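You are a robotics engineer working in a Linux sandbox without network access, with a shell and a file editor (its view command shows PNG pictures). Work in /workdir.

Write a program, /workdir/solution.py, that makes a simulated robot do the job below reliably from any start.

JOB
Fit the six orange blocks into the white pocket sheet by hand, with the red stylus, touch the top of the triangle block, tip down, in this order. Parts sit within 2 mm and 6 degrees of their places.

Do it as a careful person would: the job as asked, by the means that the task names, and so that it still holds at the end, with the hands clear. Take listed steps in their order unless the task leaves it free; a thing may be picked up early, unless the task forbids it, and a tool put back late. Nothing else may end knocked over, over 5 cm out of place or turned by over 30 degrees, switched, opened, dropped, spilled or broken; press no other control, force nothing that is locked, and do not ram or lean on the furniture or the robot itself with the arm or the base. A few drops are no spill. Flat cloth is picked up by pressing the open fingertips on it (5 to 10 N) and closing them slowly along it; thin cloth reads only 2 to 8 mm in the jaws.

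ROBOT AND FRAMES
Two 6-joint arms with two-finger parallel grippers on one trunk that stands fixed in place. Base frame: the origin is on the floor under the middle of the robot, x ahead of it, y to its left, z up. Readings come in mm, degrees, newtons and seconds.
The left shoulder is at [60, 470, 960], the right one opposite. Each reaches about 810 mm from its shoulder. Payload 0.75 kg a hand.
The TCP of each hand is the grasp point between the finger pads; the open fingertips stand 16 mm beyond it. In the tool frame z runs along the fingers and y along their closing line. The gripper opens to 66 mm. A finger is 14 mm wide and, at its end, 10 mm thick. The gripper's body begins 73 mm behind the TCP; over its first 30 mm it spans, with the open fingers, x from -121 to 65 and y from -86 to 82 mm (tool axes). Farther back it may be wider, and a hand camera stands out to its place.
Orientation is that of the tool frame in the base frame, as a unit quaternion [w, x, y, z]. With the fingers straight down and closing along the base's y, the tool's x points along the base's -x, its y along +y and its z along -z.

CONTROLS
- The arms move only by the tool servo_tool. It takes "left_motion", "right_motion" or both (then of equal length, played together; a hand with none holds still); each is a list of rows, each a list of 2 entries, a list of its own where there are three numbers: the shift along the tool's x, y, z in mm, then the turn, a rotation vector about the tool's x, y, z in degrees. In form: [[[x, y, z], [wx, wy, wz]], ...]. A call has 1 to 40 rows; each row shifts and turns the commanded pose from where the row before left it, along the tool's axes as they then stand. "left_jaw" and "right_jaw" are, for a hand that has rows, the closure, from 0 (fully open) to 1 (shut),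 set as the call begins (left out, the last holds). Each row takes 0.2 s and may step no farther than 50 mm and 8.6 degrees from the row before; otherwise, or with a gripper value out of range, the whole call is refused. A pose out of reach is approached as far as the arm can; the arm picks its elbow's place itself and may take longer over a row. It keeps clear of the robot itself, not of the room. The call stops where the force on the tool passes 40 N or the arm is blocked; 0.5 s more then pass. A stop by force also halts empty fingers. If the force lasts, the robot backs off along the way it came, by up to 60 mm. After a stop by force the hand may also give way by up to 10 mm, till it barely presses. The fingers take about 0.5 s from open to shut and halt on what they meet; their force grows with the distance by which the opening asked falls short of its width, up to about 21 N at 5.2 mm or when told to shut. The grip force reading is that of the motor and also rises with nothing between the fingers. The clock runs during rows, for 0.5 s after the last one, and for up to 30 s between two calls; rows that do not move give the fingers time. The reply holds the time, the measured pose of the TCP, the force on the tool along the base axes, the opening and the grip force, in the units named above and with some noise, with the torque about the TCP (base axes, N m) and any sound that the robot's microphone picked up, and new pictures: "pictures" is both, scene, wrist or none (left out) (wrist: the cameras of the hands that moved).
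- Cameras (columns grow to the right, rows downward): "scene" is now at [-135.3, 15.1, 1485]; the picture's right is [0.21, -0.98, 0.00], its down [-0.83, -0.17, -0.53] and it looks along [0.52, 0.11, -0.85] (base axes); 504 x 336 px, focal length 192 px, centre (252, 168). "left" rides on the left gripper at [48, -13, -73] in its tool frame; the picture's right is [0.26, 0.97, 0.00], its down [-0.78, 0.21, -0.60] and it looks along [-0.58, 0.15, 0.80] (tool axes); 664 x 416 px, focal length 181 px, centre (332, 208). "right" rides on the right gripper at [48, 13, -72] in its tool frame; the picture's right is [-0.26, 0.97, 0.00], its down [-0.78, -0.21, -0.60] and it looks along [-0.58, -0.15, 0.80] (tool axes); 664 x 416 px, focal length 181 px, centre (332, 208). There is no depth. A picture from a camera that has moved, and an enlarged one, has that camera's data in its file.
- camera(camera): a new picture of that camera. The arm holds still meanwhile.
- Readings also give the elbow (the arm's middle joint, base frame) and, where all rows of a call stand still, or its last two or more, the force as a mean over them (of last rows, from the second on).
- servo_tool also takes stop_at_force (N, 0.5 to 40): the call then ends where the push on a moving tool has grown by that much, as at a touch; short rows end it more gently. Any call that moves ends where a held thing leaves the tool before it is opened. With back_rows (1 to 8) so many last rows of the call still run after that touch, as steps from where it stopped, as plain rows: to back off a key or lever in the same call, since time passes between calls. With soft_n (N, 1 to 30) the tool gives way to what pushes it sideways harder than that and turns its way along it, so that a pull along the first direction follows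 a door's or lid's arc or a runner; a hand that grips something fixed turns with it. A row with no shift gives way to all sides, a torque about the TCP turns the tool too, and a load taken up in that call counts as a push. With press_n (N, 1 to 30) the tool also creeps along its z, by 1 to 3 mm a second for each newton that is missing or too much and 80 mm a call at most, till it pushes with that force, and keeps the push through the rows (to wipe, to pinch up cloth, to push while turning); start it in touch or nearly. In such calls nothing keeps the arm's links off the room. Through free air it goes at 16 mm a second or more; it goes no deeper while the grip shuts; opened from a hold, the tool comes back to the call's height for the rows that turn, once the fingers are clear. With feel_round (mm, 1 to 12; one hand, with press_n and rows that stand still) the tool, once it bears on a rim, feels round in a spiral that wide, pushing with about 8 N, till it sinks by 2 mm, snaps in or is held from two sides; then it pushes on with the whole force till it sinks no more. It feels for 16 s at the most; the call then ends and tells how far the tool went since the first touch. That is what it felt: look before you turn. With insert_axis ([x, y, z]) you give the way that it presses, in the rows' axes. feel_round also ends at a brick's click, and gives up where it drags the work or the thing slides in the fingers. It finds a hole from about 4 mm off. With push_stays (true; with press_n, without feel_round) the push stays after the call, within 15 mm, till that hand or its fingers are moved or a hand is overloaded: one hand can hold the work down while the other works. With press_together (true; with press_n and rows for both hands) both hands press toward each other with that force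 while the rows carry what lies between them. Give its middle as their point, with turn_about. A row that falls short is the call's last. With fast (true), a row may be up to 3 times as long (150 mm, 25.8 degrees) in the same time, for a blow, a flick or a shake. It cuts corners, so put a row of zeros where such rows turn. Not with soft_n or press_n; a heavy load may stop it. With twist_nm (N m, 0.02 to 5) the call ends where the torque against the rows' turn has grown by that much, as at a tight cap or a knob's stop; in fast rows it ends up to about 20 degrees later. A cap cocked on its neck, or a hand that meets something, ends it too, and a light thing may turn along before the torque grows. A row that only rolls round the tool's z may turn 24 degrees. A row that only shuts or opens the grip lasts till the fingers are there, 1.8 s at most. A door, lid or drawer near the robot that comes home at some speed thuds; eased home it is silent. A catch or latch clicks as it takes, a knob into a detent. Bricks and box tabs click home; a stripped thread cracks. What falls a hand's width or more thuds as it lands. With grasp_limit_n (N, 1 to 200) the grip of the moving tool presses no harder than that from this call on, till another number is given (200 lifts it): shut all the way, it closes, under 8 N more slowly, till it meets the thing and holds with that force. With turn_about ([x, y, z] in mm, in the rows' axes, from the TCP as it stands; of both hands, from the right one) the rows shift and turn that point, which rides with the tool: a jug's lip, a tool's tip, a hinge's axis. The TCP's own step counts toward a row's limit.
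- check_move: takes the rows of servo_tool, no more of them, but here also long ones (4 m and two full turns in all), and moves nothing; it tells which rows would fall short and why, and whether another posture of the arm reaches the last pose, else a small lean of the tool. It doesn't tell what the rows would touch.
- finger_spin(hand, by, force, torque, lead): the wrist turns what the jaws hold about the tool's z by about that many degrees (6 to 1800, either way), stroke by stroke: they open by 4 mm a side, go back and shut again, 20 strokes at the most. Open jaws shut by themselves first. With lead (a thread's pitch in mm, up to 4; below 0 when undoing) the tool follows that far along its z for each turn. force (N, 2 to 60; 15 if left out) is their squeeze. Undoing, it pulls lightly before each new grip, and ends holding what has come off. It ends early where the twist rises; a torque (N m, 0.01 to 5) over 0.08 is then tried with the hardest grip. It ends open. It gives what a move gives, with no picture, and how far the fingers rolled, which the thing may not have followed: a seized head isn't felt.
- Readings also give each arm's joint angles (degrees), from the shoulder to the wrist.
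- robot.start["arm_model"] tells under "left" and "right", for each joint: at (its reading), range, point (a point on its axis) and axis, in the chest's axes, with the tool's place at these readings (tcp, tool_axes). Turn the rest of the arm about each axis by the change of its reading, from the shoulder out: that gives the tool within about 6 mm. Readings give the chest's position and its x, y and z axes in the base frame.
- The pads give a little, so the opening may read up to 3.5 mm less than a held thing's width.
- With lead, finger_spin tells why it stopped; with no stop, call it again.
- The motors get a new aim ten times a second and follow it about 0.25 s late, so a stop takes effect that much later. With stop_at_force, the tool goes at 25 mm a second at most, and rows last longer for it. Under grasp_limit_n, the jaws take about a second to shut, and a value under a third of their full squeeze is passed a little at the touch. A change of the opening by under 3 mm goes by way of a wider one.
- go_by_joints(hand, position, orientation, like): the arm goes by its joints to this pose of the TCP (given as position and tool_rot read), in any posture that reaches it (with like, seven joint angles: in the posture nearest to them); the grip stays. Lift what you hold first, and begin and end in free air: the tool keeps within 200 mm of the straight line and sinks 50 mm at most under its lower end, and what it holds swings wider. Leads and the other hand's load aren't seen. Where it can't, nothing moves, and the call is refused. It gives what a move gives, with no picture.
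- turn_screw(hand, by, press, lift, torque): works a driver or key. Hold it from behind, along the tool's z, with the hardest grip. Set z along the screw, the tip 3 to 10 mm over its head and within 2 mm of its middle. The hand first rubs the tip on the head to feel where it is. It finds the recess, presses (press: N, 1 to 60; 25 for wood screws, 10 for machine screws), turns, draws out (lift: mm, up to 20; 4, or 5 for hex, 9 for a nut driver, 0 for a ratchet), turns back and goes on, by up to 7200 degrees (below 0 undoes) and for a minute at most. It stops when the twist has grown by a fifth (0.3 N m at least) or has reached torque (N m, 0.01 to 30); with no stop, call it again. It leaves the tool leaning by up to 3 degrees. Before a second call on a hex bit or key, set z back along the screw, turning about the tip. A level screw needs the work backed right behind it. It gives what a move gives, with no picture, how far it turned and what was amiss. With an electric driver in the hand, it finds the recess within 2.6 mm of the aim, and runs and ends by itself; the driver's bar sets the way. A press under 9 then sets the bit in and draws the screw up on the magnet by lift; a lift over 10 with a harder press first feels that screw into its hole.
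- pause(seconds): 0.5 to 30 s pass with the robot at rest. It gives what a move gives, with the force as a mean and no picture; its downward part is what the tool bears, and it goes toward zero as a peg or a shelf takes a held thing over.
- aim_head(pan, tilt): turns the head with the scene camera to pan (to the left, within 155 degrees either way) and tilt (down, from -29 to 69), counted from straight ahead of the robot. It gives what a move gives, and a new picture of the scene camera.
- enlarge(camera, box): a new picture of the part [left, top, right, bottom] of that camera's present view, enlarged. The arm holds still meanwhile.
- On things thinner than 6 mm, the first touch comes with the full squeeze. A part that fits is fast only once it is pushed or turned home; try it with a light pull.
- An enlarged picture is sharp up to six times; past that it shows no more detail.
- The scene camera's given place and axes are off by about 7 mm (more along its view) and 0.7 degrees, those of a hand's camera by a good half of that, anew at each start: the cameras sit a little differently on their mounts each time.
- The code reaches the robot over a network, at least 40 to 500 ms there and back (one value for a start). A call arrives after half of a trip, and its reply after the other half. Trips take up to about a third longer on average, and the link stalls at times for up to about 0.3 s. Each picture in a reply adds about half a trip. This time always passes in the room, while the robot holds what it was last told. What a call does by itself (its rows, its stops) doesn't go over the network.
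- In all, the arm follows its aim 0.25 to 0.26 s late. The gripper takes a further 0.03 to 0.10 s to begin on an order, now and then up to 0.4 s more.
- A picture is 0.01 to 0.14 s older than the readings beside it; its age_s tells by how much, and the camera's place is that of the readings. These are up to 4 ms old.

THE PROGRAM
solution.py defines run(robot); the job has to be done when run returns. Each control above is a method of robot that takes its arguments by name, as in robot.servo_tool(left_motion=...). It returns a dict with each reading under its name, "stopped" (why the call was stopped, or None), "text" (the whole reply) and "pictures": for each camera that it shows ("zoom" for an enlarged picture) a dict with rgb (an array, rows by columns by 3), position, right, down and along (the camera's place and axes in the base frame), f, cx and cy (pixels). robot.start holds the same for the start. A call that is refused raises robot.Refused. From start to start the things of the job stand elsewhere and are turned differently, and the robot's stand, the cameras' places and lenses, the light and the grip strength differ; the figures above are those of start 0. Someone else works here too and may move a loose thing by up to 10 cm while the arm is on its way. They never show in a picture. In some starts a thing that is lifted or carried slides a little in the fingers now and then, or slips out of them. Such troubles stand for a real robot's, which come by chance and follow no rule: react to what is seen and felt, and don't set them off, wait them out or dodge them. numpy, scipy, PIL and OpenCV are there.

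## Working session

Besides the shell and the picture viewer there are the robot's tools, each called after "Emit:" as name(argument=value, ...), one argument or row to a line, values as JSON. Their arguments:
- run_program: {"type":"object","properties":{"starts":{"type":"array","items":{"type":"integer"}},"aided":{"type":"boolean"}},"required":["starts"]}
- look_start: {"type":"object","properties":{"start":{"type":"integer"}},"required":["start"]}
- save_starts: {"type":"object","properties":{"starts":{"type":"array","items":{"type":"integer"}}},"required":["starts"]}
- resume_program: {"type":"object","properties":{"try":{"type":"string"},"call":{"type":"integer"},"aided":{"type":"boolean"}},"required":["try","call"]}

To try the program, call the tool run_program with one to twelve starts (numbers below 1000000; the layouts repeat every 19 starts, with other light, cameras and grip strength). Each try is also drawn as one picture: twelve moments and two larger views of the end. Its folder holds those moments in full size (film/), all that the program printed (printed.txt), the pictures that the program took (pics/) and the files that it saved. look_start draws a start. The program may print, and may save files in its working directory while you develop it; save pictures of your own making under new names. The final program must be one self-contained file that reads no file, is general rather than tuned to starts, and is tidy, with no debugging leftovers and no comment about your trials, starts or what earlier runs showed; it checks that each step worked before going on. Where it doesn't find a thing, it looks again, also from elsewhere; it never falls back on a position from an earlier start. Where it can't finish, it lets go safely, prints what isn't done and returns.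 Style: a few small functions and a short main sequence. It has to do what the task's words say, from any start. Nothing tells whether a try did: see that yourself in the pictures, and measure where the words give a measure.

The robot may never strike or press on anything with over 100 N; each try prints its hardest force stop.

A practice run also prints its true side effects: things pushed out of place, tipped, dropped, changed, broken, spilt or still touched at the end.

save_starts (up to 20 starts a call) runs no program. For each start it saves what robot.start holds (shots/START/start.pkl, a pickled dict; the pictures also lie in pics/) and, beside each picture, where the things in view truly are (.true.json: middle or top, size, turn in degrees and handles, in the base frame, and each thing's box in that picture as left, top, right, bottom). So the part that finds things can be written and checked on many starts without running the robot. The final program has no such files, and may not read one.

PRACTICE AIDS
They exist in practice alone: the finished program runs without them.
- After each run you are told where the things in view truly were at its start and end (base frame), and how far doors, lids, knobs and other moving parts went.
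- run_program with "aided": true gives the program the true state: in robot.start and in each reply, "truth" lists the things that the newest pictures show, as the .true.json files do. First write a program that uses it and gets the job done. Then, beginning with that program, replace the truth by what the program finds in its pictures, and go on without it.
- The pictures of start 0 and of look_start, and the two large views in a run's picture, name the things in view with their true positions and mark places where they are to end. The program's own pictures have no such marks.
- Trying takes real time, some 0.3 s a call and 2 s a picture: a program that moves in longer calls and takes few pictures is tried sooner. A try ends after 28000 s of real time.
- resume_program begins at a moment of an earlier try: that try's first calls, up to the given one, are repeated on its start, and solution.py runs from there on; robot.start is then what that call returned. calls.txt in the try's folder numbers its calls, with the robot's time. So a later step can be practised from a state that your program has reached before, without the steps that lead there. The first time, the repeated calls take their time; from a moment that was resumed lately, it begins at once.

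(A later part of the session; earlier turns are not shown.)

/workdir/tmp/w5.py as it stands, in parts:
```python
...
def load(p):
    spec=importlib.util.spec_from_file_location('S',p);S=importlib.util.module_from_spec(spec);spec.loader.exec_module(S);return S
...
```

Emit:
run_program(
  starts=[105,106,107,108,109,110,111,112,113,114,115,116],
)

```text
start 105: the program ran to its end; ended at 537 s after 341 calls; force stops 0; side effects: none; picture: runs/057_start105/film.png
truly, at the start (base frame, mm): square block middle [343.0, -83.0, 763.0], turned -82.0 degrees; triangle block middle [266.0, -272.0, 759.0], turned 46.0 degrees; semicircle block middle [272.0, -22.0, 763.0], turned -76.0 degrees; pentagon block middle [342.0, -19.0, 763.0], turned -93.0 degrees; diamond block middle [253.0, -137.0, 763.0], turned 79.0 degrees; trapezoid block middle [432.0, -195.0, 759.0], turned 128.0 degrees; red stylus middle [478.0, -82.0, 808.0], turned -93.0 degrees; power switch middle [523.0, -123.0, 805.0], turned to 12.0 degrees (shut -12.0, open 12.0); stop button rim middle [589.0, -146.0, 854.0], turned to -0.0 degrees (shut 0.0, open 50.0); emergency stop button middle [589.0, -146.0, 854.0], slid to -0.0 (shut 0.0, open 4.0); right latch lever middle [521.0, -45.0, 822.0], turned to -0.0 degrees (shut 0.0, open 110.0); block tray middle [308.0, -85.0, 754.0], turned -88.0 degrees; stylus stand middle [478.0, -82.0, 772.0], turned -93.0 degrees; pocket sheet middle [355.0, 145.0, 756.0], turned -90.0 degrees; keypad cord middle [582.0, -250.0, 760.0]; capture key middle [586.0, -319.0, 776.0], slid to -0.0 (shut 0.0, open 3.0)
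truly, at the end (base frame, mm): square block middle [321.0, 214.0, 765.0], turned -123.0 degrees; triangle block middle [387.0, 148.0, 765.0], turned 54.0 degrees; semicircle block middle [393.0, 73.0, 765.0], turned -128.0 degrees; pentagon block middle [323.0, 75.0, 765.0], turned -70.0 degrees; diamond block middle [391.0, 215.0, 765.0], turned 142.0 degrees; trapezoid block middle [320.0, 144.0, 765.0], turned -62.0 degrees; red stylus middle [479.0, -83.0, 808.0], turned -102.0 degrees; left latch lever middle [521.0, 275.0, 822.0], turned to -0.0 degrees (shut 0.0, open 110.0); left latch loop middle [521.0, 275.0, 809.0], turned to 0.0 degrees (shut 0.0, open 170.0); touch pointer middle [535.0, -575.0, 755.0], turned -90.0 degrees; save key middle [586.0, -421.0, 776.0], slid to -0.0 (shut 0.0, open 3.0); memory stick middle [594.0, -473.0, 754.0], turned -82.0 degrees; vision keypad middle [600.0, -370.0, 762.0], turned -90.0 degrees; pocket sheet middle [356.0, 144.0, 756.0], turned -90.0 degrees; keypad cord middle [582.0, -250.0, 760.0]
truly, parts that move: power switch turns from -12 (shut) to 12 (open) degrees: 12 at the start, 12 to 12 on the way, 12 at the end; stop button rim turns from 0 (shut) to 50 (open) degrees: -0 at the start, -0 to -0 on the way, -0 at the end; emergency stop button slides from 0 (shut) to 4 (open) mm: -0 at the start, -0 to -0 on the way, -0 at the end; right latch lever turns from 0 (shut) to 110 (open) degrees: -0 at the start, -0 to -0 on the way, -0 at the end; capture key slides from 0 (shut) to 3 (open) mm: -0 at the start, -0 to -0 on the way, -0 at the end; left latch lever turns from 0 (shut) to 110 (open) degrees: -0 at the start, -0 to -0 on the way, -0 at the end; left latch loop turns from 0 (shut) to 170 (open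) degrees: 0 at the start, 0 to 0 on the way, 0 at the end; save key slides from 0 (shut) to 3 (open) mm: -0 at the start, -0 to -0 on the way, -0 at the end
Trouble: the triangle block is not where it was seen
Done.

start 106: the program ran to its end; ended at 543 s after 347 calls; force stops 0; side effects: none; picture: runs/057_start106/film.png
truly, at the start (base frame, mm): square block middle [465.0, -95.0, 763.0], turned -84.0 degrees; triangle block middle [431.0, -276.0, 759.0], turned -35.0 degrees; semicircle block middle [329.0, -20.0, 759.0], turned -7.0 degrees; pentagon block middle [467.0, -31.0, 763.0], turned -95.0 degrees; diamond block middle [395.0, -95.0, 763.0], turned -6.0 degrees; trapezoid block middle [542.0, -256.0, 759.0], turned -144.0 degrees; red stylus middle [569.0, -49.0, 808.0], turned -77.0 degrees; pocket sheet middle [455.0, 145.0, 756.0], turned -90.0 degrees; block tray middle [430.0, -95.0, 754.0], turned -90.0 degrees; carrying handle middle [619.0, 115.0, 789.0], turned to -0.0 degrees (shut 0.0, open 90.0); stylus stand middle [569.0, -49.0, 772.0], turned -77.0 degrees; right latch lever middle [621.0, -45.0, 822.0], turned to -0.0 degrees (shut 0.0, open 110.0); power switch middle [623.0, -123.0, 805.0], turned to 12.0 degrees (shut -12.0, open 12.0); right latch loop middle [621.0, -45.0, 809.0], turned to 0.0 degrees (shut 0.0, open 170.0); left latch lever middle [621.0, 275.0, 822.0], turned to -0.0 degrees (shut 0.0, open 110.0); left latch loop middle [621.0, 275.0, 809.0], turned to 0.0 degrees (shut 0.0, open 170.0)
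truly, at the end (base frame, mm): square block middle [420.0, 214.0, 765.0], turned -33.0 degrees; triangle block middle [487.0, 147.0, 765.0], turned 54.0 degrees; semicircle block middle [492.0, 73.0, 765.0], turned -128.0 degrees; pentagon block middle [421.0, 75.0, 765.0], turned -70.0 degrees; diamond block middle [491.0, 214.0, 765.0], turned -39.0 degrees; trapezoid block middle [420.0, 143.0, 765.0], turned -62.0 degrees; red stylus middle [570.0, -49.0, 808.0], turned -76.0 degrees; left latch lever middle [621.0, 275.0, 822.0], turned to -0.0 degrees (shut 0.0, open 110.0); left latch loop middle [621.0, 275.0, 809.0], turned to 0.0 degrees (shut 0.0, open 170.0)
truly, parts that move: carrying handle turns from 0 (shut) to 90 (open) degrees: -0 at the start, -0 to -0 on the way, -0 at the end; right latch lever turns from 0 (shut) to 110 (open) degrees: -0 at the start, -0 to -0 on the way, -0 at the end; power switch turns from -12 (shut) to 12 (open) degrees: 12 at the start, 12 to 12 on the way, 12 at the end; right latch loop turns from 0 (shut) to 170 (open) degrees: 0 at the start, 0 to 0 on the way, 0 at the end; left latch lever turns from 0 (shut) to 110 (open) degrees: -0 at the start, -0 to -0 on the way, -0 at the end; left latch loop turns from 0 (shut) to 170 (open) degrees: 0 at the start, 0 to 0 on the way, 0 at the end; stop button rim turns from 0 (shut) to 50 (open) degrees: -0 at the start, -0 to -0 on the way, -0 at the end; emergency stop button slides from 0 (shut) to 4 (open) mm: -0 at the start, -0 to -0 on the way, -0 at the end
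Trouble: the left arm fell short: stopped in row 7 (left hand): the held thing left the tool; the commanded pose is now the measured one
Done.

start 107: the program ran to its end; ended at 538 s after 294 calls; force stops 0; side effects: none; picture: runs/057_start107/film.png
truly, at the start (base frame, mm): square block middle [465.0, -45.0, 763.0], turned -84.0 degrees; triangle block middle [325.0, -140.0, 759.0], turned 9.0 degrees; semicircle block middle [412.0, 12.0, 763.0], turned 83.0 degrees; pentagon block middle [467.0, 19.0, 763.0], turned -95.0 degrees; diamond block middle [333.0, -26.0, 759.0], turned 38.0 degrees; trapezoid block middle [463.0, -165.0, 759.0], turned 39.0 degrees; red stylus middle [562.0, 12.0, 808.0], turned -96.0 degrees; pocket sheet middle [455.0, 195.0, 756.0], turned -90.0 degrees; left latch lever middle [621.0, 325.0, 822.0], turned to -0.0 degrees (shut 0.0, open 110.0); left latch loop middle [621.0, 325.0, 809.0], turned to 0.0 degrees (shut 0.0, open 170.0); block tray middle [430.0, -45.0, 754.0], turned -90.0 degrees; carrying handle middle [619.0, 165.0, 789.0], turned to -0.0 degrees (shut 0.0, open 90.0); right latch lever middle [621.0, 5.0, 822.0], turned to -0.0 degrees (shut 0.0, open 110.0); stylus stand middle [562.0, 12.0, 772.0], turned -96.0 degrees; right latch loop middle [621.0, 5.0, 809.0], turned to 0.0 degrees (shut 0.0, open 170.0); power switch middle [623.0, -73.0, 805.0], turned to 12.0 degrees (shut -12.0, open 12.0)
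truly, at the end (base frame, mm): square block middle [419.0, 266.0, 765.0], turned 57.0 degrees; triangle block middle [486.0, 199.0, 765.0], turned 54.0 degrees; semicircle block middle [493.0, 125.0, 765.0], turned -128.0 degrees; pentagon block middle [421.0, 126.0, 765.0], turned -70.0 degrees; diamond block middle [491.0, 266.0, 765.0], turned -38.0 degrees; trapezoid block middle [419.0, 196.0, 765.0], turned -62.0 degrees; red stylus middle [562.0, 14.0, 808.0], turned -99.0 degrees; left latch lever middle [621.0, 325.0, 822.0], turned to -0.0 degrees (shut 0.0, open 110.0); left latch loop middle [621.0, 325.0, 809.0], turned to 0.0 degrees (shut 0.0, open 170.0); pocket sheet middle [455.0, 195.0, 756.0], turned -90.0 degrees; touch pointer middle [635.0, -525.0, 755.0], turned -90.0 degrees
truly, parts that move: left latch lever turns from 0 (shut) to 110 (open) degrees: -0 at the start, -0 to -0 on the way, -0 at the end; left latch loop turns from 0 (shut) to 170 (open) degrees: 0 at the start, 0 to 0 on the way, 0 at the end; carrying handle turns from 0 (shut) to 90 (open) degrees: -0 at the start, -0 to -0 on the way, -0 at the end; right latch lever turns from 0 (shut) to 110 (open) degrees: -0 at the start, -0 to -0 on the way, -0 at the end; right latch loop turns from 0 (shut) to 170 (open) degrees: 0 at the start, 0 to 0 on the way, 0 at the end; power switch turns from -12 (shut) to 12 (open) degrees: 12 at the start, 12 to 12 on the way, 12 at the end; stop button rim turns from 0 (shut) to 50 (open) degrees: -0 at the start, -0 to -0 on the way, -0 at the end; emergency stop button slides from 0 (shut) to 4 (open) mm: -0 at the start, -0 to -0 on the way, -0 at the end
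Done.

start 108: the program ran to its end; ended at 446 s after 286 calls; force stops 0; side effects: none; picture: runs/057_start108/film.png
truly, at the start (base frame, mm): square block middle [365.0, -95.0, 763.0], turned -84.0 degrees; triangle block middle [247.0, -206.0, 759.0], turned -23.0 degrees; semicircle block middle [240.0, -15.0, 759.0], turned -102.0 degrees; pentagon block middle [355.0, -38.0, 763.0], turned -164.0 degrees; diamond block middle [295.0, -95.0, 763.0], turned -6.0 degrees; trapezoid block middle [444.0, -219.0, 759.0], turned -149.0 degrees; red stylus middle [484.0, -68.0, 808.0], turned -119.0 degrees; pocket sheet middle [355.0, 145.0, 756.0], turned -90.0 degrees; block tray middle [330.0, -95.0, 754.0], turned -90.0 degrees; carrying handle middle [519.0, 115.0, 789.0], turned to -0.0 degrees (shut 0.0, open 90.0); power switch middle [523.0, -123.0, 805.0], turned to 12.0 degrees (shut -12.0, open 12.0); right latch lever middle [521.0, -45.0, 822.0], turned to -0.0 degrees (shut 0.0, open 110.0); left latch lever middle [521.0, 275.0, 822.0], turned to -0.0 degrees (shut 0.0, open 110.0); left latch loop middle [521.0, 275.0, 809.0], turned to 0.0 degrees (shut 0.0, open 170.0); stop button rim middle [589.0, -146.0, 854.0], turned to -0.0 degrees (shut 0.0, open 50.0); emergency stop button middle [589.0, -146.0, 854.0], slid to -0.0 (shut 0.0, open 4.0)
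truly, at the end (base frame, mm): square block middle [321.0, 219.0, 765.0], turned -123.0 degrees; triangle block middle [387.0, 152.0, 765.0], turned 54.0 degrees; semicircle block middle [393.0, 78.0, 765.0], turned -128.0 degrees; pentagon block middle [321.0, 77.0, 765.0], turned -142.0 degrees; diamond block middle [393.0, 218.0, 765.0], turned -38.0 degrees; trapezoid block middle [321.0, 149.0, 765.0], turned -63.0 degrees; red stylus middle [481.0, -67.0, 808.0], turned -120.0 degrees; left latch lever middle [521.0, 275.0, 822.0], turned to -0.0 degrees (shut 0.0, open 110.0); left latch loop middle [521.0, 275.0, 809.0], turned to 0.0 degrees (shut 0.0, open 170.0); touch pointer middle [535.0, -575.0, 755.0], turned -90.0 degrees; memory stick middle [594.0, -473.0, 754.0], turned -82.0 degrees; vision keypad middle [600.0, -370.0, 762.0], turned -90.0 degrees; pocket sheet middle [356.0, 148.0, 756.0], turned -90.0 degrees; keypad cord middle [582.0, -250.0, 760.0]
truly, parts that move: carrying handle turns from 0 (shut) to 90 (open) degrees: -0 at the start, -0 to -0 on the way, -0 at the end; power switch turns from -12 (shut) to 12 (open) degrees: 12 at the start, 12 to 12 on the way, 12 at the end; right latch lever turns from 0 (shut) to 110 (open) degrees: -0 at the start, -0 to -0 on the way, -0 at the end; left latch lever turns from 0 (shut) to 110 (open) degrees: -0 at the start, -0 to -0 on the way, -0 at the end; left latch loop turns from 0 (shut) to 170 (open) degrees: 0 at the start, 0 to 0 on the way, 0 at the end; stop button rim turns from 0 (shut) to 50 (open) degrees: -0 at the start, -0 to -0 on the way, -0 at the end; emergency stop button slides from 0 (shut) to 4 (open) mm: -0 at the start, -0 to -0 on the way, -0 at the end; teach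 key slides from 0 (shut) to 3 (open) mm: -0 at the start, -0 to -0 on the way, -0 at the end
Done.

start 109: the program ran to its end; ended at 698 s after 368 calls; force stops 0; side effects: none; picture: runs/057_start109/film.png
truly, at the start (base frame, mm): square block middle [465.0, -195.0, 763.0], turned -84.0 degrees; triangle block middle [409.0, -221.0, 763.0], turned -83.0 degrees; semicircle block middle [332.0, -100.0, 759.0], turned 91.0 degrees; pentagon block middle [436.0, -129.0, 763.0], turned 33.0 degrees; diamond block middle [334.0, -185.0, 759.0], turned 96.0 degrees; trapezoid block middle [547.0, -306.0, 759.0], turned -171.0 degrees; red stylus middle [563.0, -204.0, 808.0], turned -88.0 degrees; pocket sheet middle [455.0, 45.0, 756.0], turned -90.0 degrees; carrying handle middle [619.0, 15.0, 789.0], turned to -0.0 degrees (shut 0.0, open 90.0); block tray middle [430.0, -195.0, 754.0], turned -90.0 degrees; left latch lever middle [621.0, 175.0, 822.0], turned to -0.0 degrees (shut 0.0, open 110.0); left latch loop middle [621.0, 175.0, 809.0], turned to 0.0 degrees (shut 0.0, open 170.0); stylus stand middle [563.0, -204.0, 772.0], turned -88.0 degrees; power switch middle [623.0, -223.0, 805.0], turned to 12.0 degrees (shut -12.0, open 12.0); capture key middle [686.0, -419.0, 776.0], slid to -0.0 (shut 0.0, open 3.0); teach key middle [686.0, -453.0, 776.0], slid to -0.0 (shut 0.0, open 3.0)
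truly, at the end (base frame, mm): square block middle [420.0, 115.0, 765.0], turned -123.0 degrees; triangle block middle [486.0, 49.0, 765.0], turned 54.0 degrees; semicircle block middle [491.0, -26.0, 765.0], turned -128.0 degrees; pentagon block middle [416.0, -24.0, 765.0], turned 74.0 degrees; diamond block middle [492.0, 114.0, 765.0], turned 141.0 degrees; trapezoid block middle [419.0, 45.0, 765.0], turned -63.0 degrees; red stylus middle [562.0, -204.0, 808.0], turned -90.0 degrees; block tray middle [428.0, -194.0, 754.0], turned -89.0 degrees
truly, parts that move: carrying handle turns from 0 (shut) to 90 (open) degrees: -0 at the start, -0 to -0 on the way, -0 at the end; left latch lever turns from 0 (shut) to 110 (open) degrees: -0 at the start, -0 to -0 on the way, -0 at the end; left latch loop turns from 0 (shut) to 170 (open) degrees: 0 at the start, 0 to 0 on the way, 0 at the end; power switch turns from -12 (shut) to 12 (open) degrees: 12 at the start, 12 to 12 on the way, 12 at the end; capture key slides from 0 (shut) to 3 (open) mm: -0 at the start, -0 to -0 on the way, -0 at the end; teach key slides from 0 (shut) to 3 (open) mm: -0 at the start, -0 to -0 on the way, -0 at the end; calibrate key slides from 0 (shut) to 3 (open) mm: -0 at the start, -0 to -0 on the way, -0 at the end; save key slides from 0 (shut) to 3 (open) mm: -0 at the start, -0 to -0 on the way, -0 at the end
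Trouble: the triangle block is not where it was seen
Trouble: the left arm fell short: stopped in row 8 (left hand): the held thing left the tool; the commanded pose is now the measured one
Done.

start 110: the program ran to its end; ended at 627 s after 356 calls; force stops 0; side effects: none; picture: runs/057_start110/film.png
truly, at the start (base frame, mm): square block middle [481.0, -37.0, 763.0], turned -85.0 degrees; triangle block middle [407.0, -123.0, 763.0], turned -124.0 degrees; semicircle block middle [413.0, 28.0, 763.0], turned -79.0 degrees; pentagon block middle [484.0, 27.0, 763.0], turned -96.0 degrees; diamond block middle [320.0, -74.0, 759.0], turned 120.0 degrees; trapezoid block middle [577.0, -183.0, 759.0], turned 170.0 degrees; red stylus middle [569.0, -27.0, 808.0], turned -93.0 degrees; block tray middle [446.0, -36.0, 754.0], turned -91.0 degrees; power switch middle [623.0, -73.0, 805.0], turned to 12.0 degrees (shut -12.0, open 12.0); pocket sheet middle [455.0, 195.0, 756.0], turned -90.0 degrees; stylus stand middle [569.0, -28.0, 772.0], turned -93.0 degrees; right latch lever middle [621.0, 5.0, 822.0], turned to -0.0 degrees (shut 0.0, open 110.0); stop button rim middle [689.0, -96.0, 854.0], turned to -0.0 degrees (shut 0.0, open 50.0); emergency stop button middle [689.0, -96.0, 854.0], slid to -0.0 (shut 0.0, open 4.0); keypad cord middle [682.0, -200.0, 760.0]; capture key middle [686.0, -269.0, 776.0], slid to -0.0 (shut 0.0, open 3.0)
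truly, at the end (base frame, mm): square block middle [420.0, 265.0, 765.0], turned -33.0 degrees; triangle block middle [497.0, 198.0, 765.0], turned -66.0 degrees; semicircle block middle [494.0, 124.0, 765.0], turned -128.0 degrees; pentagon block middle [422.0, 126.0, 765.0], turned -70.0 degrees; diamond block middle [491.0, 265.0, 765.0], turned 142.0 degrees; trapezoid block middle [420.0, 195.0, 765.0], turned -62.0 degrees; red stylus middle [571.0, -28.0, 808.0], turned -95.0 degrees; left latch lever middle [621.0, 325.0, 822.0], turned to -0.0 degrees (shut 0.0, open 110.0); left latch loop middle [621.0, 325.0, 809.0], turned to 0.0 degrees (shut 0.0, open 170.0); pocket sheet middle [456.0, 195.0, 756.0], turned -90.0 degrees; touch pointer middle [635.0, -525.0, 755.0], turned -90.0 degrees
truly, parts that move: power switch turns from -12 (shut) to 12 (open) degrees: 12 at the start, 12 to 12 on the way, 12 at the end; right latch lever turns from 0 (shut) to 110 (open) degrees: -0 at the start, -0 to -0 on the way, -0 at the end; stop button rim turns from 0 (shut) to 50 (open) degrees: -0 at the start, -0 to -0 on the way, -0 at the end; emergency stop button slides from 0 (shut) to 4 (open) mm: -0 at the start, -0 to -0 on the way, -0 at the end; capture key slides from 0 (shut) to 3 (open) mm: -0 at the start, -0 to -0 on the way, -0 at the end; teach key slides from 0 (shut) to 3 (open) mm: -0 at the start, -0 to -0 on the way, -0 at the end; left latch lever turns from 0 (shut) to 110 (open) degrees: -0 at the start, -0 to -0 on the way, -0 at the end; left latch loop turns from 0 (shut) to 170 (open) degrees: 0 at the start, 0 to 0 on the way, 0 at the end
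Done.

start 111: the program ran to its end; ended at 546 s after 294 calls; force stops 0; side effects: none; picture: runs/057_start111/film.png
truly, at the start (base frame, mm): square block middle [370.0, -104.0, 763.0], turned -64.0 degrees; triangle block middle [257.0, -147.0, 759.0], turned 34.0 degrees; semicircle block middle [222.0, -24.0, 759.0], turned 37.0 degrees; pentagon block middle [322.0, 39.0, 763.0], turned -165.0 degrees; diamond block middle [300.0, -33.0, 763.0], turned -7.0 degrees; trapezoid block middle [468.0, -187.0, 759.0], turned -172.0 degrees; red stylus middle [474.0, -47.0, 808.0], turned -69.0 degrees; pocket sheet middle [355.0, 195.0, 756.0], turned -90.0 degrees; carrying handle middle [519.0, 165.0, 789.0], turned to -0.0 degrees (shut 0.0, open 90.0); right latch lever middle [521.0, 5.0, 822.0], turned to -0.0 degrees (shut 0.0, open 110.0); block tray middle [335.0, -33.0, 754.0], turned -91.0 degrees; power switch middle [523.0, -73.0, 805.0], turned to 12.0 degrees (shut -12.0, open 12.0); left latch lever middle [521.0, 325.0, 822.0], turned to -0.0 degrees (shut 0.0, open 110.0); stop button rim middle [589.0, -96.0, 854.0], turned to -0.0 degrees (shut 0.0, open 50.0); emergency stop button middle [589.0, -96.0, 854.0], slid to -0.0 (shut 0.0, open 4.0); stylus stand middle [474.0, -47.0, 772.0], turned -69.0 degrees
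truly, at the end (base frame, mm): square block middle [319.0, 265.0, 765.0], turned -123.0 degrees; triangle block middle [387.0, 199.0, 765.0], turned 54.0 degrees; semicircle block middle [393.0, 125.0, 765.0], turned -128.0 degrees; pentagon block middle [321.0, 124.0, 765.0], turned -142.0 degrees; diamond block middle [392.0, 265.0, 765.0], turned -38.0 degrees; trapezoid block middle [319.0, 195.0, 765.0], turned -62.0 degrees; red stylus middle [476.0, -50.0, 808.0], turned -76.0 degrees; left latch lever middle [521.0, 325.0, 822.0], turned to -0.0 degrees (shut 0.0, open 110.0); touch pointer middle [535.0, -525.0, 755.0], turned -90.0 degrees; pocket sheet middle [356.0, 195.0, 756.0], turned -90.0 degrees; memory stick middle [594.0, -423.0, 754.0], turned -82.0 degrees; vision keypad middle [600.0, -320.0, 762.0], turned -90.0 degrees; carrying handle middle [519.0, 165.0, 789.0], turned to -0.0 degrees (shut 0.0, open 90.0)
truly, parts that move: carrying handle turns from 0 (shut) to 90 (open) degrees: -0 at the start, -0 to -0 on the way, -0 at the end; right latch lever turns from 0 (shut) to 110 (open) degrees: -0 at the start, -0 to -0 on the way, -0 at the end; power switch turns from -12 (shut) to 12 (open) degrees: 12 at the start, 12 to 12 on the way, 12 at the end; left latch lever turns from 0 (shut) to 110 (open) degrees: -0 at the start, -0 to -0 on the way, -0 at the end; stop button rim turns from 0 (shut) to 50 (open) degrees: -0 at the start, -0 to -0 on the way, -0 at the end; emergency stop button slides from 0 (shut) to 4 (open) mm: -0 at the start, -0 to -0 on the way, -0 at the end; save key slides from 0 (shut) to 3 (open) mm: -0 at the start, -0 to -0 on the way, -0 at the end; calibrate key slides from 0 (shut) to 3 (open) mm: -0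 at the start, -0 to -0 on the way, -0 at the end
Done.

start 112: the program ran to its end; ended at 702 s after 426 calls; force stops 0; side effects: none; picture: runs/057_start112/film.png
truly, at the start (base frame, mm): square block middle [515.0, -95.0, 763.0], turned -84.0 degrees; triangle block middle [496.0, -256.0, 759.0], turned -47.0 degrees; semicircle block middle [380.0, -83.0, 759.0], turned -88.0 degrees; pentagon block middle [517.0, -31.0, 763.0], turned -95.0 degrees; diamond block middle [466.0, -99.0, 763.0], turned -96.0 degrees; trapezoid block middle [624.0, -142.0, 759.0], turned -146.0 degrees; red stylus middle [598.0, -77.0, 808.0], turned -94.0 degrees; block tray middle [480.0, -95.0, 754.0], turned -90.0 degrees; pocket sheet middle [505.0, 145.0, 756.0], turned -90.0 degrees; stylus stand middle [599.0, -77.0, 772.0], turned -94.0 degrees; right latch lever middle [671.0, -45.0, 822.0], turned to -0.0 degrees (shut 0.0, open 110.0); carrying handle middle [669.0, 115.0, 789.0], turned to -0.0 degrees (shut 0.0, open 90.0); right latch loop middle [671.0, -45.0, 809.0], turned to 0.0 degrees (shut 0.0, open 170.0); power switch middle [673.0, -123.0, 805.0], turned to 12.0 degrees (shut -12.0, open 12.0); left latch lever middle [671.0, 275.0, 822.0], turned to -0.0 degrees (shut 0.0, open 110.0)
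truly, at the end (base frame, mm): square block middle [473.0, 214.0, 765.0], turned 57.0 degrees; triangle block middle [550.0, 146.0, 765.0], turned -66.0 degrees; semicircle block middle [545.0, 72.0, 765.0], turned -128.0 degrees; pentagon block middle [474.0, 75.0, 765.0], turned -70.0 degrees; diamond block middle [545.0, 214.0, 765.0], turned -38.0 degrees; trapezoid block middle [473.0, 143.0, 765.0], turned -62.0 degrees; red stylus middle [597.0, -77.0, 808.0], turned -94.0 degrees
truly, parts that move: right latch lever turns from 0 (shut) to 110 (open) degrees: -0 at the start, -0 to -0 on the way, -0 at the end; carrying handle turns from 0 (shut) to 90 (open) degrees: -0 at the start, -0 to -0 on the way, -0 at the end; right latch loop turns from 0 (shut) to 170 (open) degrees: 0 at the start, 0 to 0 on the way, 0 at the end; power switch turns from -12 (shut) to 12 (open) degrees: 12 at the start, 12 to 12 on the way, 12 at the end; left latch lever turns from 0 (shut) to 110 (open) degrees: -0 at the start, -0 to -0 on the way, -0 at the end; left latch loop turns from 0 (shut) to 170 (open) degrees: 0 at the start, 0 to 0 on the way, 0 at the end; stop button rim turns from 0 (shut) to 50 (open) degrees: -0 at the start, -0 to -0 on the way, -0 at the end; emergency stop button slides from 0 (shut) to 4 (open) mm: -0 at the start, -0 to -0 on the way, -0 at the end
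Trouble: the fingers landed on something
Done.

start 113: the program ran to its end; ended at 792 s after 411 calls; force stops 0; side effects: none; picture: runs/057_start113/film.png
truly, at the start (base frame, mm): square block middle [519.0, -177.0, 763.0], turned 107.0 degrees; triangle block middle [439.0, -285.0, 759.0], turned 93.0 degrees; semicircle block middle [446.0, -81.0, 763.0], turned -78.0 degrees; pentagon block middle [517.0, -81.0, 763.0], turned -95.0 degrees; diamond block middle [445.0, -145.0, 763.0], turned -6.0 degrees; trapezoid block middle [614.0, -250.0, 759.0], turned 80.0 degrees; red stylus middle [622.0, -125.0, 808.0], turned -71.0 degrees; pocket sheet middle [505.0, 95.0, 756.0], turned -90.0 degrees; block tray middle [480.0, -145.0, 754.0], turned -90.0 degrees; carrying handle middle [669.0, 65.0, 789.0], turned to -0.0 degrees (shut 0.0, open 90.0); left latch lever middle [671.0, 225.0, 822.0], turned to -0.0 degrees (shut 0.0, open 110.0); left latch loop middle [671.0, 225.0, 809.0], turned to 0.0 degrees (shut 0.0, open 170.0); power switch middle [673.0, -173.0, 805.0], turned to 12.0 degrees (shut -12.0, open 12.0); stylus stand middle [622.0, -125.0, 772.0], turned -71.0 degrees; right latch lever middle [671.0, -95.0, 822.0], turned to -0.0 degrees (shut 0.0, open 110.0); right latch loop middle [671.0, -95.0, 809.0], turned to 0.0 degrees (shut 0.0, open 170.0)
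truly, at the end (base frame, mm): square block middle [470.0, 166.0, 765.0], turned 147.0 degrees; triangle block middle [542.0, 90.0, 765.0], turned 174.0 degrees; semicircle block middle [543.0, 24.0, 765.0], turned -128.0 degrees; pentagon block middle [472.0, 26.0, 765.0], turned -70.0 degrees; diamond block middle [541.0, 166.0, 765.0], turned -38.0 degrees; trapezoid block middle [470.0, 95.0, 765.0], turned -62.0 degrees; red stylus middle [620.0, -122.0, 808.0], turned -77.0 degrees
truly, parts that move: carrying handle turns from 0 (shut) to 90 (open) degrees: -0 at the start, -0 to -0 on the way, -0 at the end; left latch lever turns from 0 (shut) to 110 (open) degrees: -0 at the start, -0 to -0 on the way, -0 at the end; left latch loop turns from 0 (shut) to 170 (open) degrees: 0 at the start, 0 to 0 on the way, 0 at the end; power switch turns from -12 (shut) to 12 (open) degrees: 12 at the start, 12 to 12 on the way, 12 at the end; right latch lever turns from 0 (shut) to 110 (open) degrees: -0 at the start, -0 to -0 on the way, -0 at the end; right latch loop turns from 0 (shut) to 170 (open) degrees: 0 at the start, 0 to 0 on the way, 0 at the end; stop button rim turns from 0 (shut) to 50 (open) degrees: -0 at the start, -0 to -0 on the way, -0 at the end; emergency stop button slides from 0 (shut) to 4 (open) mm: -0 at the start, -0 to -0 on the way, -0 at the end
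Trouble: the triangle block is not where it was seen
Done.

start 114: the program ran to its end; ended at 560 s after 309 calls; force stops 0; side effects: none; picture: runs/057_start114/film.png
truly, at the start (base frame, mm): square block middle [512.0, -98.0, 759.0], turned -34.0 degrees; triangle block middle [382.0, -107.0, 763.0], turned -105.0 degrees; semicircle block middle [393.0, 22.0, 763.0], turned -85.0 degrees; pentagon block middle [463.0, 13.0, 763.0], turned -102.0 degrees; diamond block middle [384.0, -42.0, 763.0], turned -13.0 degrees; trapezoid block middle [466.0, -209.0, 759.0], turned 134.0 degrees; red stylus middle [547.0, 34.0, 808.0], turned -83.0 degrees; pocket sheet middle [455.0, 195.0, 756.0], turned -90.0 degrees; block tray middle [418.0, -46.0, 754.0], turned -97.0 degrees; carrying handle middle [619.0, 165.0, 789.0], turned to -0.0 degrees (shut 0.0, open 90.0); left latch lever middle [621.0, 325.0, 822.0], turned to -0.0 degrees (shut 0.0, open 110.0); left latch loop middle [621.0, 325.0, 809.0], turned to 0.0 degrees (shut 0.0, open 170.0); stylus stand middle [547.0, 34.0, 772.0], turned -83.0 degrees; right latch lever middle [621.0, 5.0, 822.0], turned to -0.0 degrees (shut 0.0, open 110.0); right latch loop middle [621.0, 5.0, 809.0], turned to 0.0 degrees (shut 0.0, open 170.0); power switch middle [623.0, -73.0, 805.0], turned to 12.0 degrees (shut -12.0, open 12.0)
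truly, at the end (base frame, mm): square block middle [420.0, 266.0, 765.0], turned -123.0 degrees; triangle block middle [497.0, 198.0, 765.0], turned -66.0 degrees; semicircle block middle [492.0, 125.0, 765.0], turned -128.0 degrees; pentagon block middle [420.0, 125.0, 765.0], turned -142.0 degrees; diamond block middle [491.0, 266.0, 765.0], turned -38.0 degrees; trapezoid block middle [419.0, 196.0, 765.0], turned -62.0 degrees; red stylus middle [549.0, 37.0, 808.0], turned -89.0 degrees; left latch lever middle [621.0, 325.0, 822.0], turned to -0.0 degrees (shut 0.0, open 110.0); left latch loop middle [621.0, 325.0, 809.0], turned to 0.0 degrees (shut 0.0, open 170.0); pocket sheet middle [455.0, 196.0, 756.0], turned -90.0 degrees; touch pointer middle [635.0, -525.0, 755.0], turned -90.0 degrees
truly, parts that move: carrying handle turns from 0 (shut) to 90 (open) degrees: -0 at the start, -0 to -0 on the way, -0 at the end; left latch lever turns from 0 (shut) to 110 (open) degrees: -0 at the start, -0 to -0 on the way, -0 at the end; left latch loop turns from 0 (shut) to 170 (open) degrees: 0 at the start, 0 to 0 on the way, 0 at the end; right latch lever turns from 0 (shut) to 110 (open) degrees: -0 at the start, -0 to -0 on the way, -0 at the end; right latch loop turns from 0 (shut) to 170 (open) degrees: 0 at the start, 0 to 0 on the way, 0 at the end; power switch turns from -12 (shut) to 12 (open) degrees: 12 at the start, 12 to 12 on the way, 12 at the end; stop button rim turns from 0 (shut) to 50 (open) degrees: -0 at the start, -0 to -0 on the way, -0 at the end; emergency stop button slides from 0 (shut) to 4 (open) mm: -0 at the start, -0 to -0 on the way, -0 at the end
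Done.

start 115: the program ran to its end; ended at 579 s after 352 calls; force stops 0; side effects: none; picture: runs/057_start115/film.png
truly, at the start (base frame, mm): square block middle [482.0, -47.0, 763.0], turned -90.0 degrees; triangle block middle [347.0, -161.0, 759.0], turned -136.0 degrees; semicircle block middle [421.0, 24.0, 763.0], turned -84.0 degrees; pentagon block middle [491.0, 16.0, 763.0], turned -101.0 degrees; diamond block middle [322.0, 22.0, 759.0], turned 108.0 degrees; trapezoid block middle [428.0, -208.0, 759.0], turned 16.0 degrees; red stylus middle [581.0, -42.0, 808.0], turned -100.0 degrees; pocket sheet middle [455.0, 195.0, 756.0], turned -90.0 degrees; left latch lever middle [621.0, 325.0, 822.0], turned to -0.0 degrees (shut 0.0, open 110.0); carrying handle middle [619.0, 165.0, 789.0], turned to -0.0 degrees (shut 0.0, open 90.0); left latch loop middle [621.0, 325.0, 809.0], turned to 0.0 degrees (shut 0.0, open 170.0); right latch lever middle [621.0, 5.0, 822.0], turned to -0.0 degrees (shut 0.0, open 110.0); right latch loop middle [621.0, 5.0, 809.0], turned to 0.0 degrees (shut 0.0, open 170.0); block tray middle [448.0, -44.0, 754.0], turned -96.0 degrees; stylus stand middle [581.0, -42.0, 772.0], turned -100.0 degrees; power switch middle [623.0, -73.0, 805.0], turned to 12.0 degrees (shut -12.0, open 12.0)
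truly, at the end (base frame, mm): square block middle [420.0, 263.0, 765.0], turned -123.0 degrees; triangle block middle [497.0, 196.0, 765.0], turned -66.0 degrees; semicircle block middle [494.0, 122.0, 765.0], turned -128.0 degrees; pentagon block middle [423.0, 124.0, 765.0], turned -69.0 degrees; diamond block middle [491.0, 264.0, 765.0], turned 142.0 degrees; trapezoid block middle [421.0, 193.0, 765.0], turned -62.0 degrees; red stylus middle [582.0, -42.0, 808.0], turned -98.0 degrees; left latch lever middle [621.0, 325.0, 822.0], turned to -0.0 degrees (shut 0.0, open 110.0); left latch loop middle [621.0, 325.0, 809.0], turned to 0.0 degrees (shut 0.0, open 170.0); pocket sheet middle [456.0, 193.0, 756.0], turned -90.0 degrees; touch pointer middle [635.0, -525.0, 755.0], turned -90.0 degrees
truly, parts that move: left latch lever turns from 0 (shut) to 110 (open) degrees: -0 at the start, -0 to -0 on the way, -0 at the end; carrying handle turns from 0 (shut) to 90 (open) degrees: -0 at the start, -0 to -0 on the way, -0 at the end; left latch loop turns from 0 (shut) to 170 (open) degrees: 0 at the start, 0 to 0 on the way, 0 at the end; right latch lever turns from 0 (shut) to 110 (open) degrees: -0 at the start, -0 to -0 on the way, -0 at the end; right latch loop turns from 0 (shut) to 170 (open) degrees: 0 at the start, 0 to 0 on the way, 0 at the end; power switch turns from -12 (shut) to 12 (open) degrees: 12 at the start, 12 to 12 on the way, 12 at the end; stop button rim turns from 0 (shut) to 50 (open) degrees: -0 at the start, -0 to -0 on the way, -0 at the end; emergency stop button slides from 0 (shut) to 4 (open) mm: -0 at the start, -0 to -0 on the way, -0 at the end
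Trouble: the triangle block is not where it was seen
Done.

start 116: the program ran to its end; ended at 574 s after 343 calls; force stops 0; side effects: none; picture: runs/057_start116/film.png
truly, at the start (base frame, mm): square block middle [471.0, -141.0, 763.0], turned -85.0 degrees; triangle block middle [331.0, -167.0, 759.0], turned 167.0 degrees; semicircle block middle [324.0, -94.0, 759.0], turned 96.0 degrees; pentagon block middle [473.0, -77.0, 763.0], turned -96.0 degrees; diamond block middle [401.0, -140.0, 763.0], turned -7.0 degrees; trapezoid block middle [446.0, -207.0, 763.0], turned 9.0 degrees; red stylus middle [559.0, -64.0, 808.0], turned -101.0 degrees; block tray middle [436.0, -140.0, 754.0], turned -91.0 degrees; power switch middle [623.0, -173.0, 805.0], turned to 12.0 degrees (shut -12.0, open 12.0); right latch lever middle [621.0, -95.0, 822.0], turned to -0.0 degrees (shut 0.0, open 110.0); right latch loop middle [621.0, -95.0, 809.0], turned to 0.0 degrees (shut 0.0, open 170.0); pocket sheet middle [455.0, 95.0, 756.0], turned -90.0 degrees; stop button rim middle [689.0, -196.0, 854.0], turned to -0.0 degrees (shut 0.0, open 50.0); emergency stop button middle [689.0, -196.0, 854.0], slid to -0.0 (shut 0.0, open 4.0); stylus stand middle [559.0, -64.0, 772.0], turned -101.0 degrees; keypad cord middle [682.0, -300.0, 760.0]
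truly, at the end (base frame, mm): square block middle [422.0, 167.0, 765.0], turned -34.0 degrees; triangle block middle [500.0, 100.0, 765.0], turned -66.0 degrees; semicircle block middle [494.0, 26.0, 765.0], turned -128.0 degrees; pentagon block middle [423.0, 28.0, 765.0], turned -70.0 degrees; diamond block middle [494.0, 167.0, 765.0], turned -38.0 degrees; trapezoid block middle [422.0, 98.0, 765.0], turned -62.0 degrees; red stylus middle [560.0, -61.0, 808.0], turned -94.0 degrees; block tray middle [436.0, -140.0, 754.0], turned -91.0 degrees; left latch lever middle [621.0, 225.0, 822.0], turned to -0.0 degrees (shut 0.0, open 110.0); save key middle [686.0, -471.0, 776.0], slid to -0.0 (shut 0.0, open 3.0); calibrate key middle [686.0, -437.0, 776.0], slid to -0.0 (shut 0.0, open 3.0)
truly, parts that move: power switch turns from -12 (shut) to 12 (open) degrees: 12 at the start, 12 to 12 on the way, 12 at the end; right latch lever turns from 0 (shut) to 110 (open) degrees: -0 at the start, -0 to -0 on the way, -0 at the end; right latch loop turns from 0 (shut) to 170 (open) degrees: 0 at the start, 0 to 0 on the way, 0 at the end; stop button rim turns from 0 (shut) to 50 (open) degrees: -0 at the start, -0 to -0 on the way, -0 at the end; emergency stop button slides from 0 (shut) to 4 (open) mm: -0 at the start, -0 to -0 on the way, -0 at the end; capture key slides from 0 (shut) to 3 (open) mm: -0 at the start, -0 to -0 on the way, -0 at the end; left latch lever turns from 0 (shut) to 110 (open) degrees: -0 at the start, -0 to -0 on the way, -0 at the end; carrying handle turns from 0 (shut) to 90 (open) degrees: -0 at the start, -0 to -0 on the way, -0 at the end
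Trouble: the left arm fell short: stopped in row 7 (left hand): the held thing left the tool; the commanded pose is now the measured one
Done.
```

```bash
cd /workdir; cmp solution.py tmp/final_c.py && echo same; cmp solution.py runs/057_start105/solution.py && echo same_as_run
cat > tmp/chk57.py <<'E'
import numpy as np
# true end poses as reported: square, triangle, semicircle, pentagon, diamond, trapezoid (x,y,yaw); sheet at the start
D={105:([(321,214,-123),(387,148,54),(393,73,-128),(323,75,-70),(391,215,142),(320,144,-62)],(355,145)),
106:([(420,214,-33),(487,147,54),(492,73,-128),(421,75,-70),(491,214,-39),(420,143,-62)],(455,145)),
107:([(419,266,57),(486,199,54),(493,125,-128),(421,126,-70),(491,266,-38),(419,196,-62)],(455,195)),
108:([(321,219,-123),(387,152,54),(393,78,-128),(321,77,-142),(393,218,-38),(321,149,-63)],(355,145)),
109:([(420,115,-123),(486,49,54),(491,-26,-128),(416,-24,74),(492,114,141),(419,45,-63)],(455,45)),
110:([(420,265,-33),(497,198,-66),(494,124,-128),(422,126,-70),(491,265,142),(420,195,-62)],(455,195)),
111:([(319,265,-123),(387,199,54),(393,125,-128),(321,124,-142),(392,265,-38),(319,195,-62)],(355,195)),
112:([(473,214,57),(550,146,-66),(545,72,-128),(474,75,-70),(545,214,-38),(473,143,-62)],(505,145)),
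113:([(470,166,147),(542,90,174),(543,24,-128),(472,26,-70),(541,166,-38),(470,95,-62)],(505,95)),
114:([(420,266,-123),(497,198,-66),(492,125,-128),(420,125,-142),(491,266,-38),(419,196,-62)],(455,195)),
115:([(420,263,-123),(497,196,-66),(494,122,-128),(423,124,-69),(491,264,142),(421,193,-62)],(455,195)),
116:([(422,167,-34),(500,100,-66),(494,26,-128),(423,28,-70),(494,167,-38),(422,98,-62)],(455,95))}
P=np.array([(-36,70),(36,0),(36,-70),(-36,-70),(36,70),(-36,0)],float);Y=np.array([-123,-66,-128,2,-38,-62]);F=np.array([4,3,1,5,2,1])
off=np.array([0,(23.5-11.75)/2,1.5,(21-21*np.cos(np.pi/5))/2,0,0])   # box middle from the centroid, along the block's y
for s,(b,sh) in D.items():
    b=np.array(b,float);a=np.radians(b[:,2]);c=b[:,:2]-off[:,None]*np.c_[-np.sin(a),np.cos(a)]
    m=c.mean(0);A=c-m;th=np.arctan2((P[:,0]*A[:,1]-P[:,1]*A[:,0]).sum(),(P*A).sum());R=np.array([[np.cos(th),-np.sin(th)],[np.sin(th),np.cos(th)]])
    r=np.linalg.norm(A-P@R.T,axis=1);per=360/F;e=(b[:,2]-Y-np.degrees(th)+per/2)%per-per/2
    print(s,'worst off %.1f mm, %.1f deg; sheet moved %.1f mm, %.1f deg'%(r.max(),abs(e).max(),np.linalg.norm(m-sh),np.degrees(th)))
E
python3 tmp/chk57.py; for s in 106 109 116 112; do echo $s; grep -n -i -E "left the tool|thud|sound" runs/057_start$s/calls.txt | cut -c1-220 | head -5; done; head -3 runs/057_start106/calls.txt | cut -c1-300
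```

```text
same
same_as_run
105 worst off 1.2 mm, 0.2 deg; sheet moved 1.3 mm, 0.2 deg
106 worst off 1.0 mm, 0.9 deg; sheet moved 1.3 mm, -0.1 deg
107 worst off 0.5 mm, 0.1 deg; sheet moved 0.8 mm, 0.1 deg
108 worst off 0.7 mm, 0.6 deg; sheet moved 3.9 mm, -0.4 deg
109 worst off 1.0 mm, 0.7 deg; sheet moved 0.1 mm, -0.7 deg
110 worst off 0.7 mm, 0.3 deg; sheet moved 0.9 mm, 0.3 deg
111 worst off 0.8 mm, 0.2 deg; sheet moved 0.7 mm, 0.2 deg
112 worst off 1.0 mm, 0.4 deg; sheet moved 3.8 mm, -0.4 deg
113 worst off 0.8 mm, 0.2 deg; sheet moved 1.1 mm, 0.2 deg
114 worst off 0.6 mm, 0.3 deg; sheet moved 1.0 mm, -0.3 deg
115 worst off 0.7 mm, 0.5 deg; sheet moved 2.1 mm, 0.5 deg
116 worst off 1.0 mm, 0.6 deg; sheet moved 3.6 mm, -0.4 deg
106
109
116
112
1 1.1 s go_by_joints
2 4.1 s servo_tool
3 4.9 s go_by_joints
```

View /workdir/runs/057_start112/film.png

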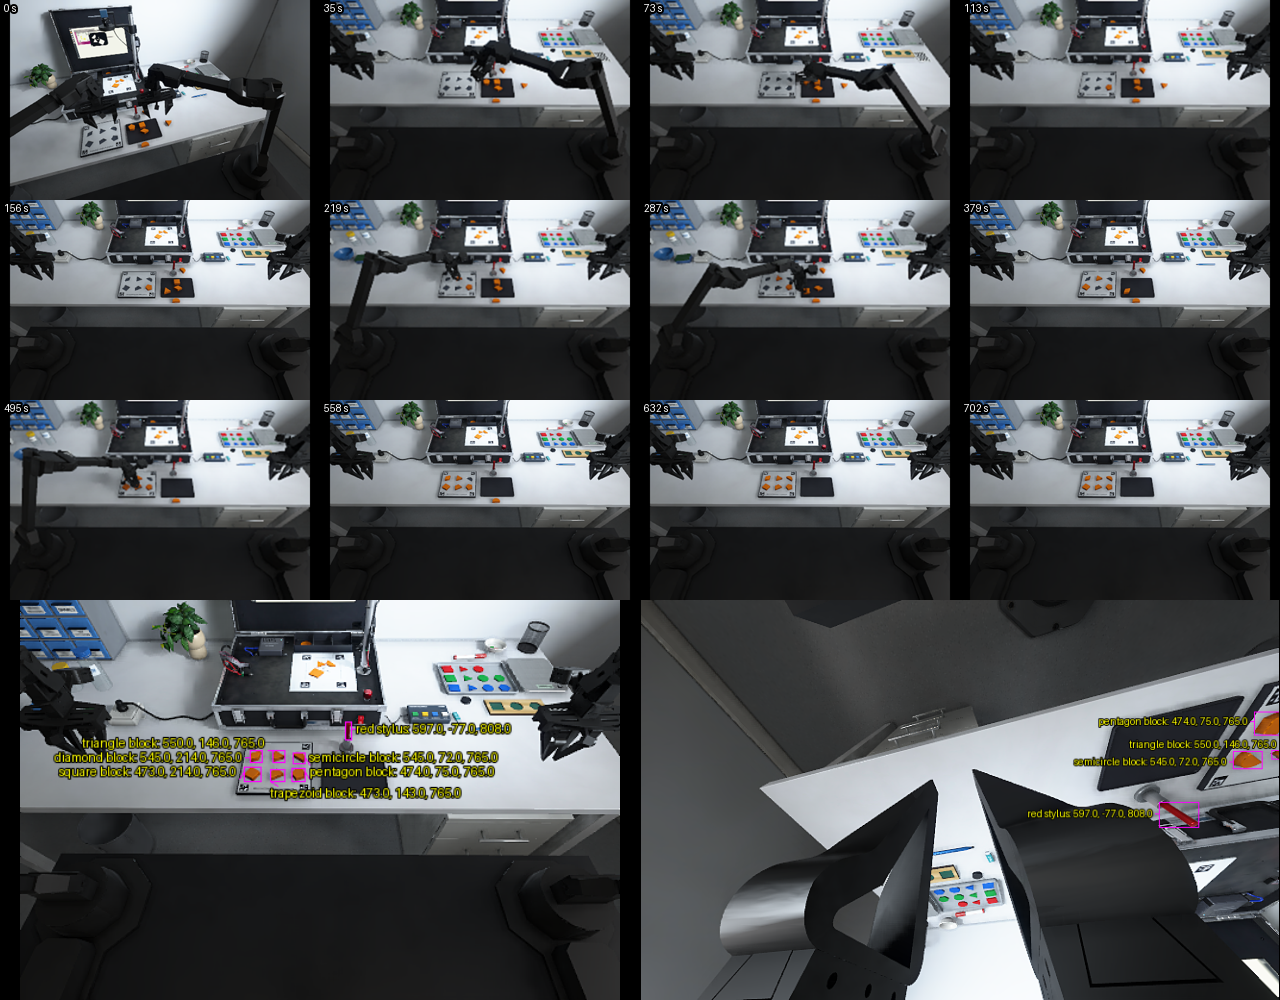

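```bash
cd /workdir
for s in $(seq 105 116); do echo -n "$s: "; grep pause runs/057_start$s/calls.txt | tr '\n' ';'; echo; done
cat > tmp/probe.py <<'E'
def run(robot):
    seen = {}
    for camera in ("scene", "left", "right"):
        truth = robot.camera(camera=camera)["truth"]
        for thing in (truth if isinstance(truth, list) else sum(truth.values(), [])):
            if thing["name"] in ("red stylus", "triangle block") and thing["name"] not in seen:
                seen[thing["name"]] = thing
                print(thing)
E
cp tmp/probe.py solution.py; python3 - <<'E'
import json,glob
f=sorted(glob.glob('/workdir/shots/0/**/*scene*.true.json',recursive=True))[0];t=json.load(open(f));print(type(t));print(str(t)[:900])
E
```

```text
105: 322 508.5 s pause;
106: 328 514.6 s pause;
107: 271 497.5 s pause;
108: 268 421.4 s pause;
109: 349 667.3 s pause;
110: 337 594.2 s pause;
111: 274 510.3 s pause;
112: 407 673.2 s pause;
113: 391 756.4 s pause;
114: 289 526.7 s pause;
115: 333 548.3 s pause;
116: 324 545.7 s pause;
<class 'dict'>
{'time_s': 0.0, 'things': [{'name': 'square block', 'centre': [512.0, -98.0, 759.0], 'size': [34.0, 34.0, 18.0], 'yaw': -34.0, 'tilt': 0, 'foot_top_z': [750.0, 768.0], 'box': [299, 138, 310, 146]}, {'name': 'triangle block', 'centre': [382.0, -107.0, 763.0], 'size': [41.0, 35.0, 18.0], 'yaw': -105.0, 'tilt': 0, 'foot_top_z': [754.0, 772.0], 'box': [299, 160, 308, 169]}, {'name': 'semicircle block', 'centre': [393.0, 22.0, 763.0], 'size': [44.0, 22.0, 18.0], 'yaw': -85.0, 'tilt': 0, 'foot_top_z': [754.0, 772.0], 'box': [272, 154, 281, 160]}, {'name': 'pentagon block', 'centre': [463.0, 13.0, 763.0], 'size': [40.0, 38.0, 18.0], 'yaw': -102.0, 'tilt': 0, 'foot_top_z': [754.0, 772.0], 'box': [277, 142, 285, 150]}, {'name': 'diamond block', 'centre':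 [384.0, -42.0, 763.0], 'size': [50.0, 31.0, 18.0], 'yaw': -13.0, 'tilt': 0, 'foot_top_z': [754.0, 772.0], 'box': [287, 156, 294, 166]}, {'name':
```

```bash
cd /workdir; cat > tmp/probe.py <<'E'
def things(truth):
    if isinstance(truth, dict):
        if "name" in truth:
            yield truth
        else:
            for value in truth.values():
                yield from things(value)
    elif isinstance(truth, list):
        for value in truth:
            yield from things(value)


def run(robot):
    seen = set()
    for camera in ("left", "right", "scene"):
        for thing in things(robot.camera(camera=camera).get("truth")):
            if thing["name"] in ("red stylus", "triangle block") and thing["name"] not in seen:
                seen.add(thing["name"])
                print({key: thing.get(key) for key in ("name", "centre", "tilt", "foot_top_z")})
E
cp tmp/probe.py solution.py; python3 -m py_compile solution.py && echo ok
```

```text
ok
```

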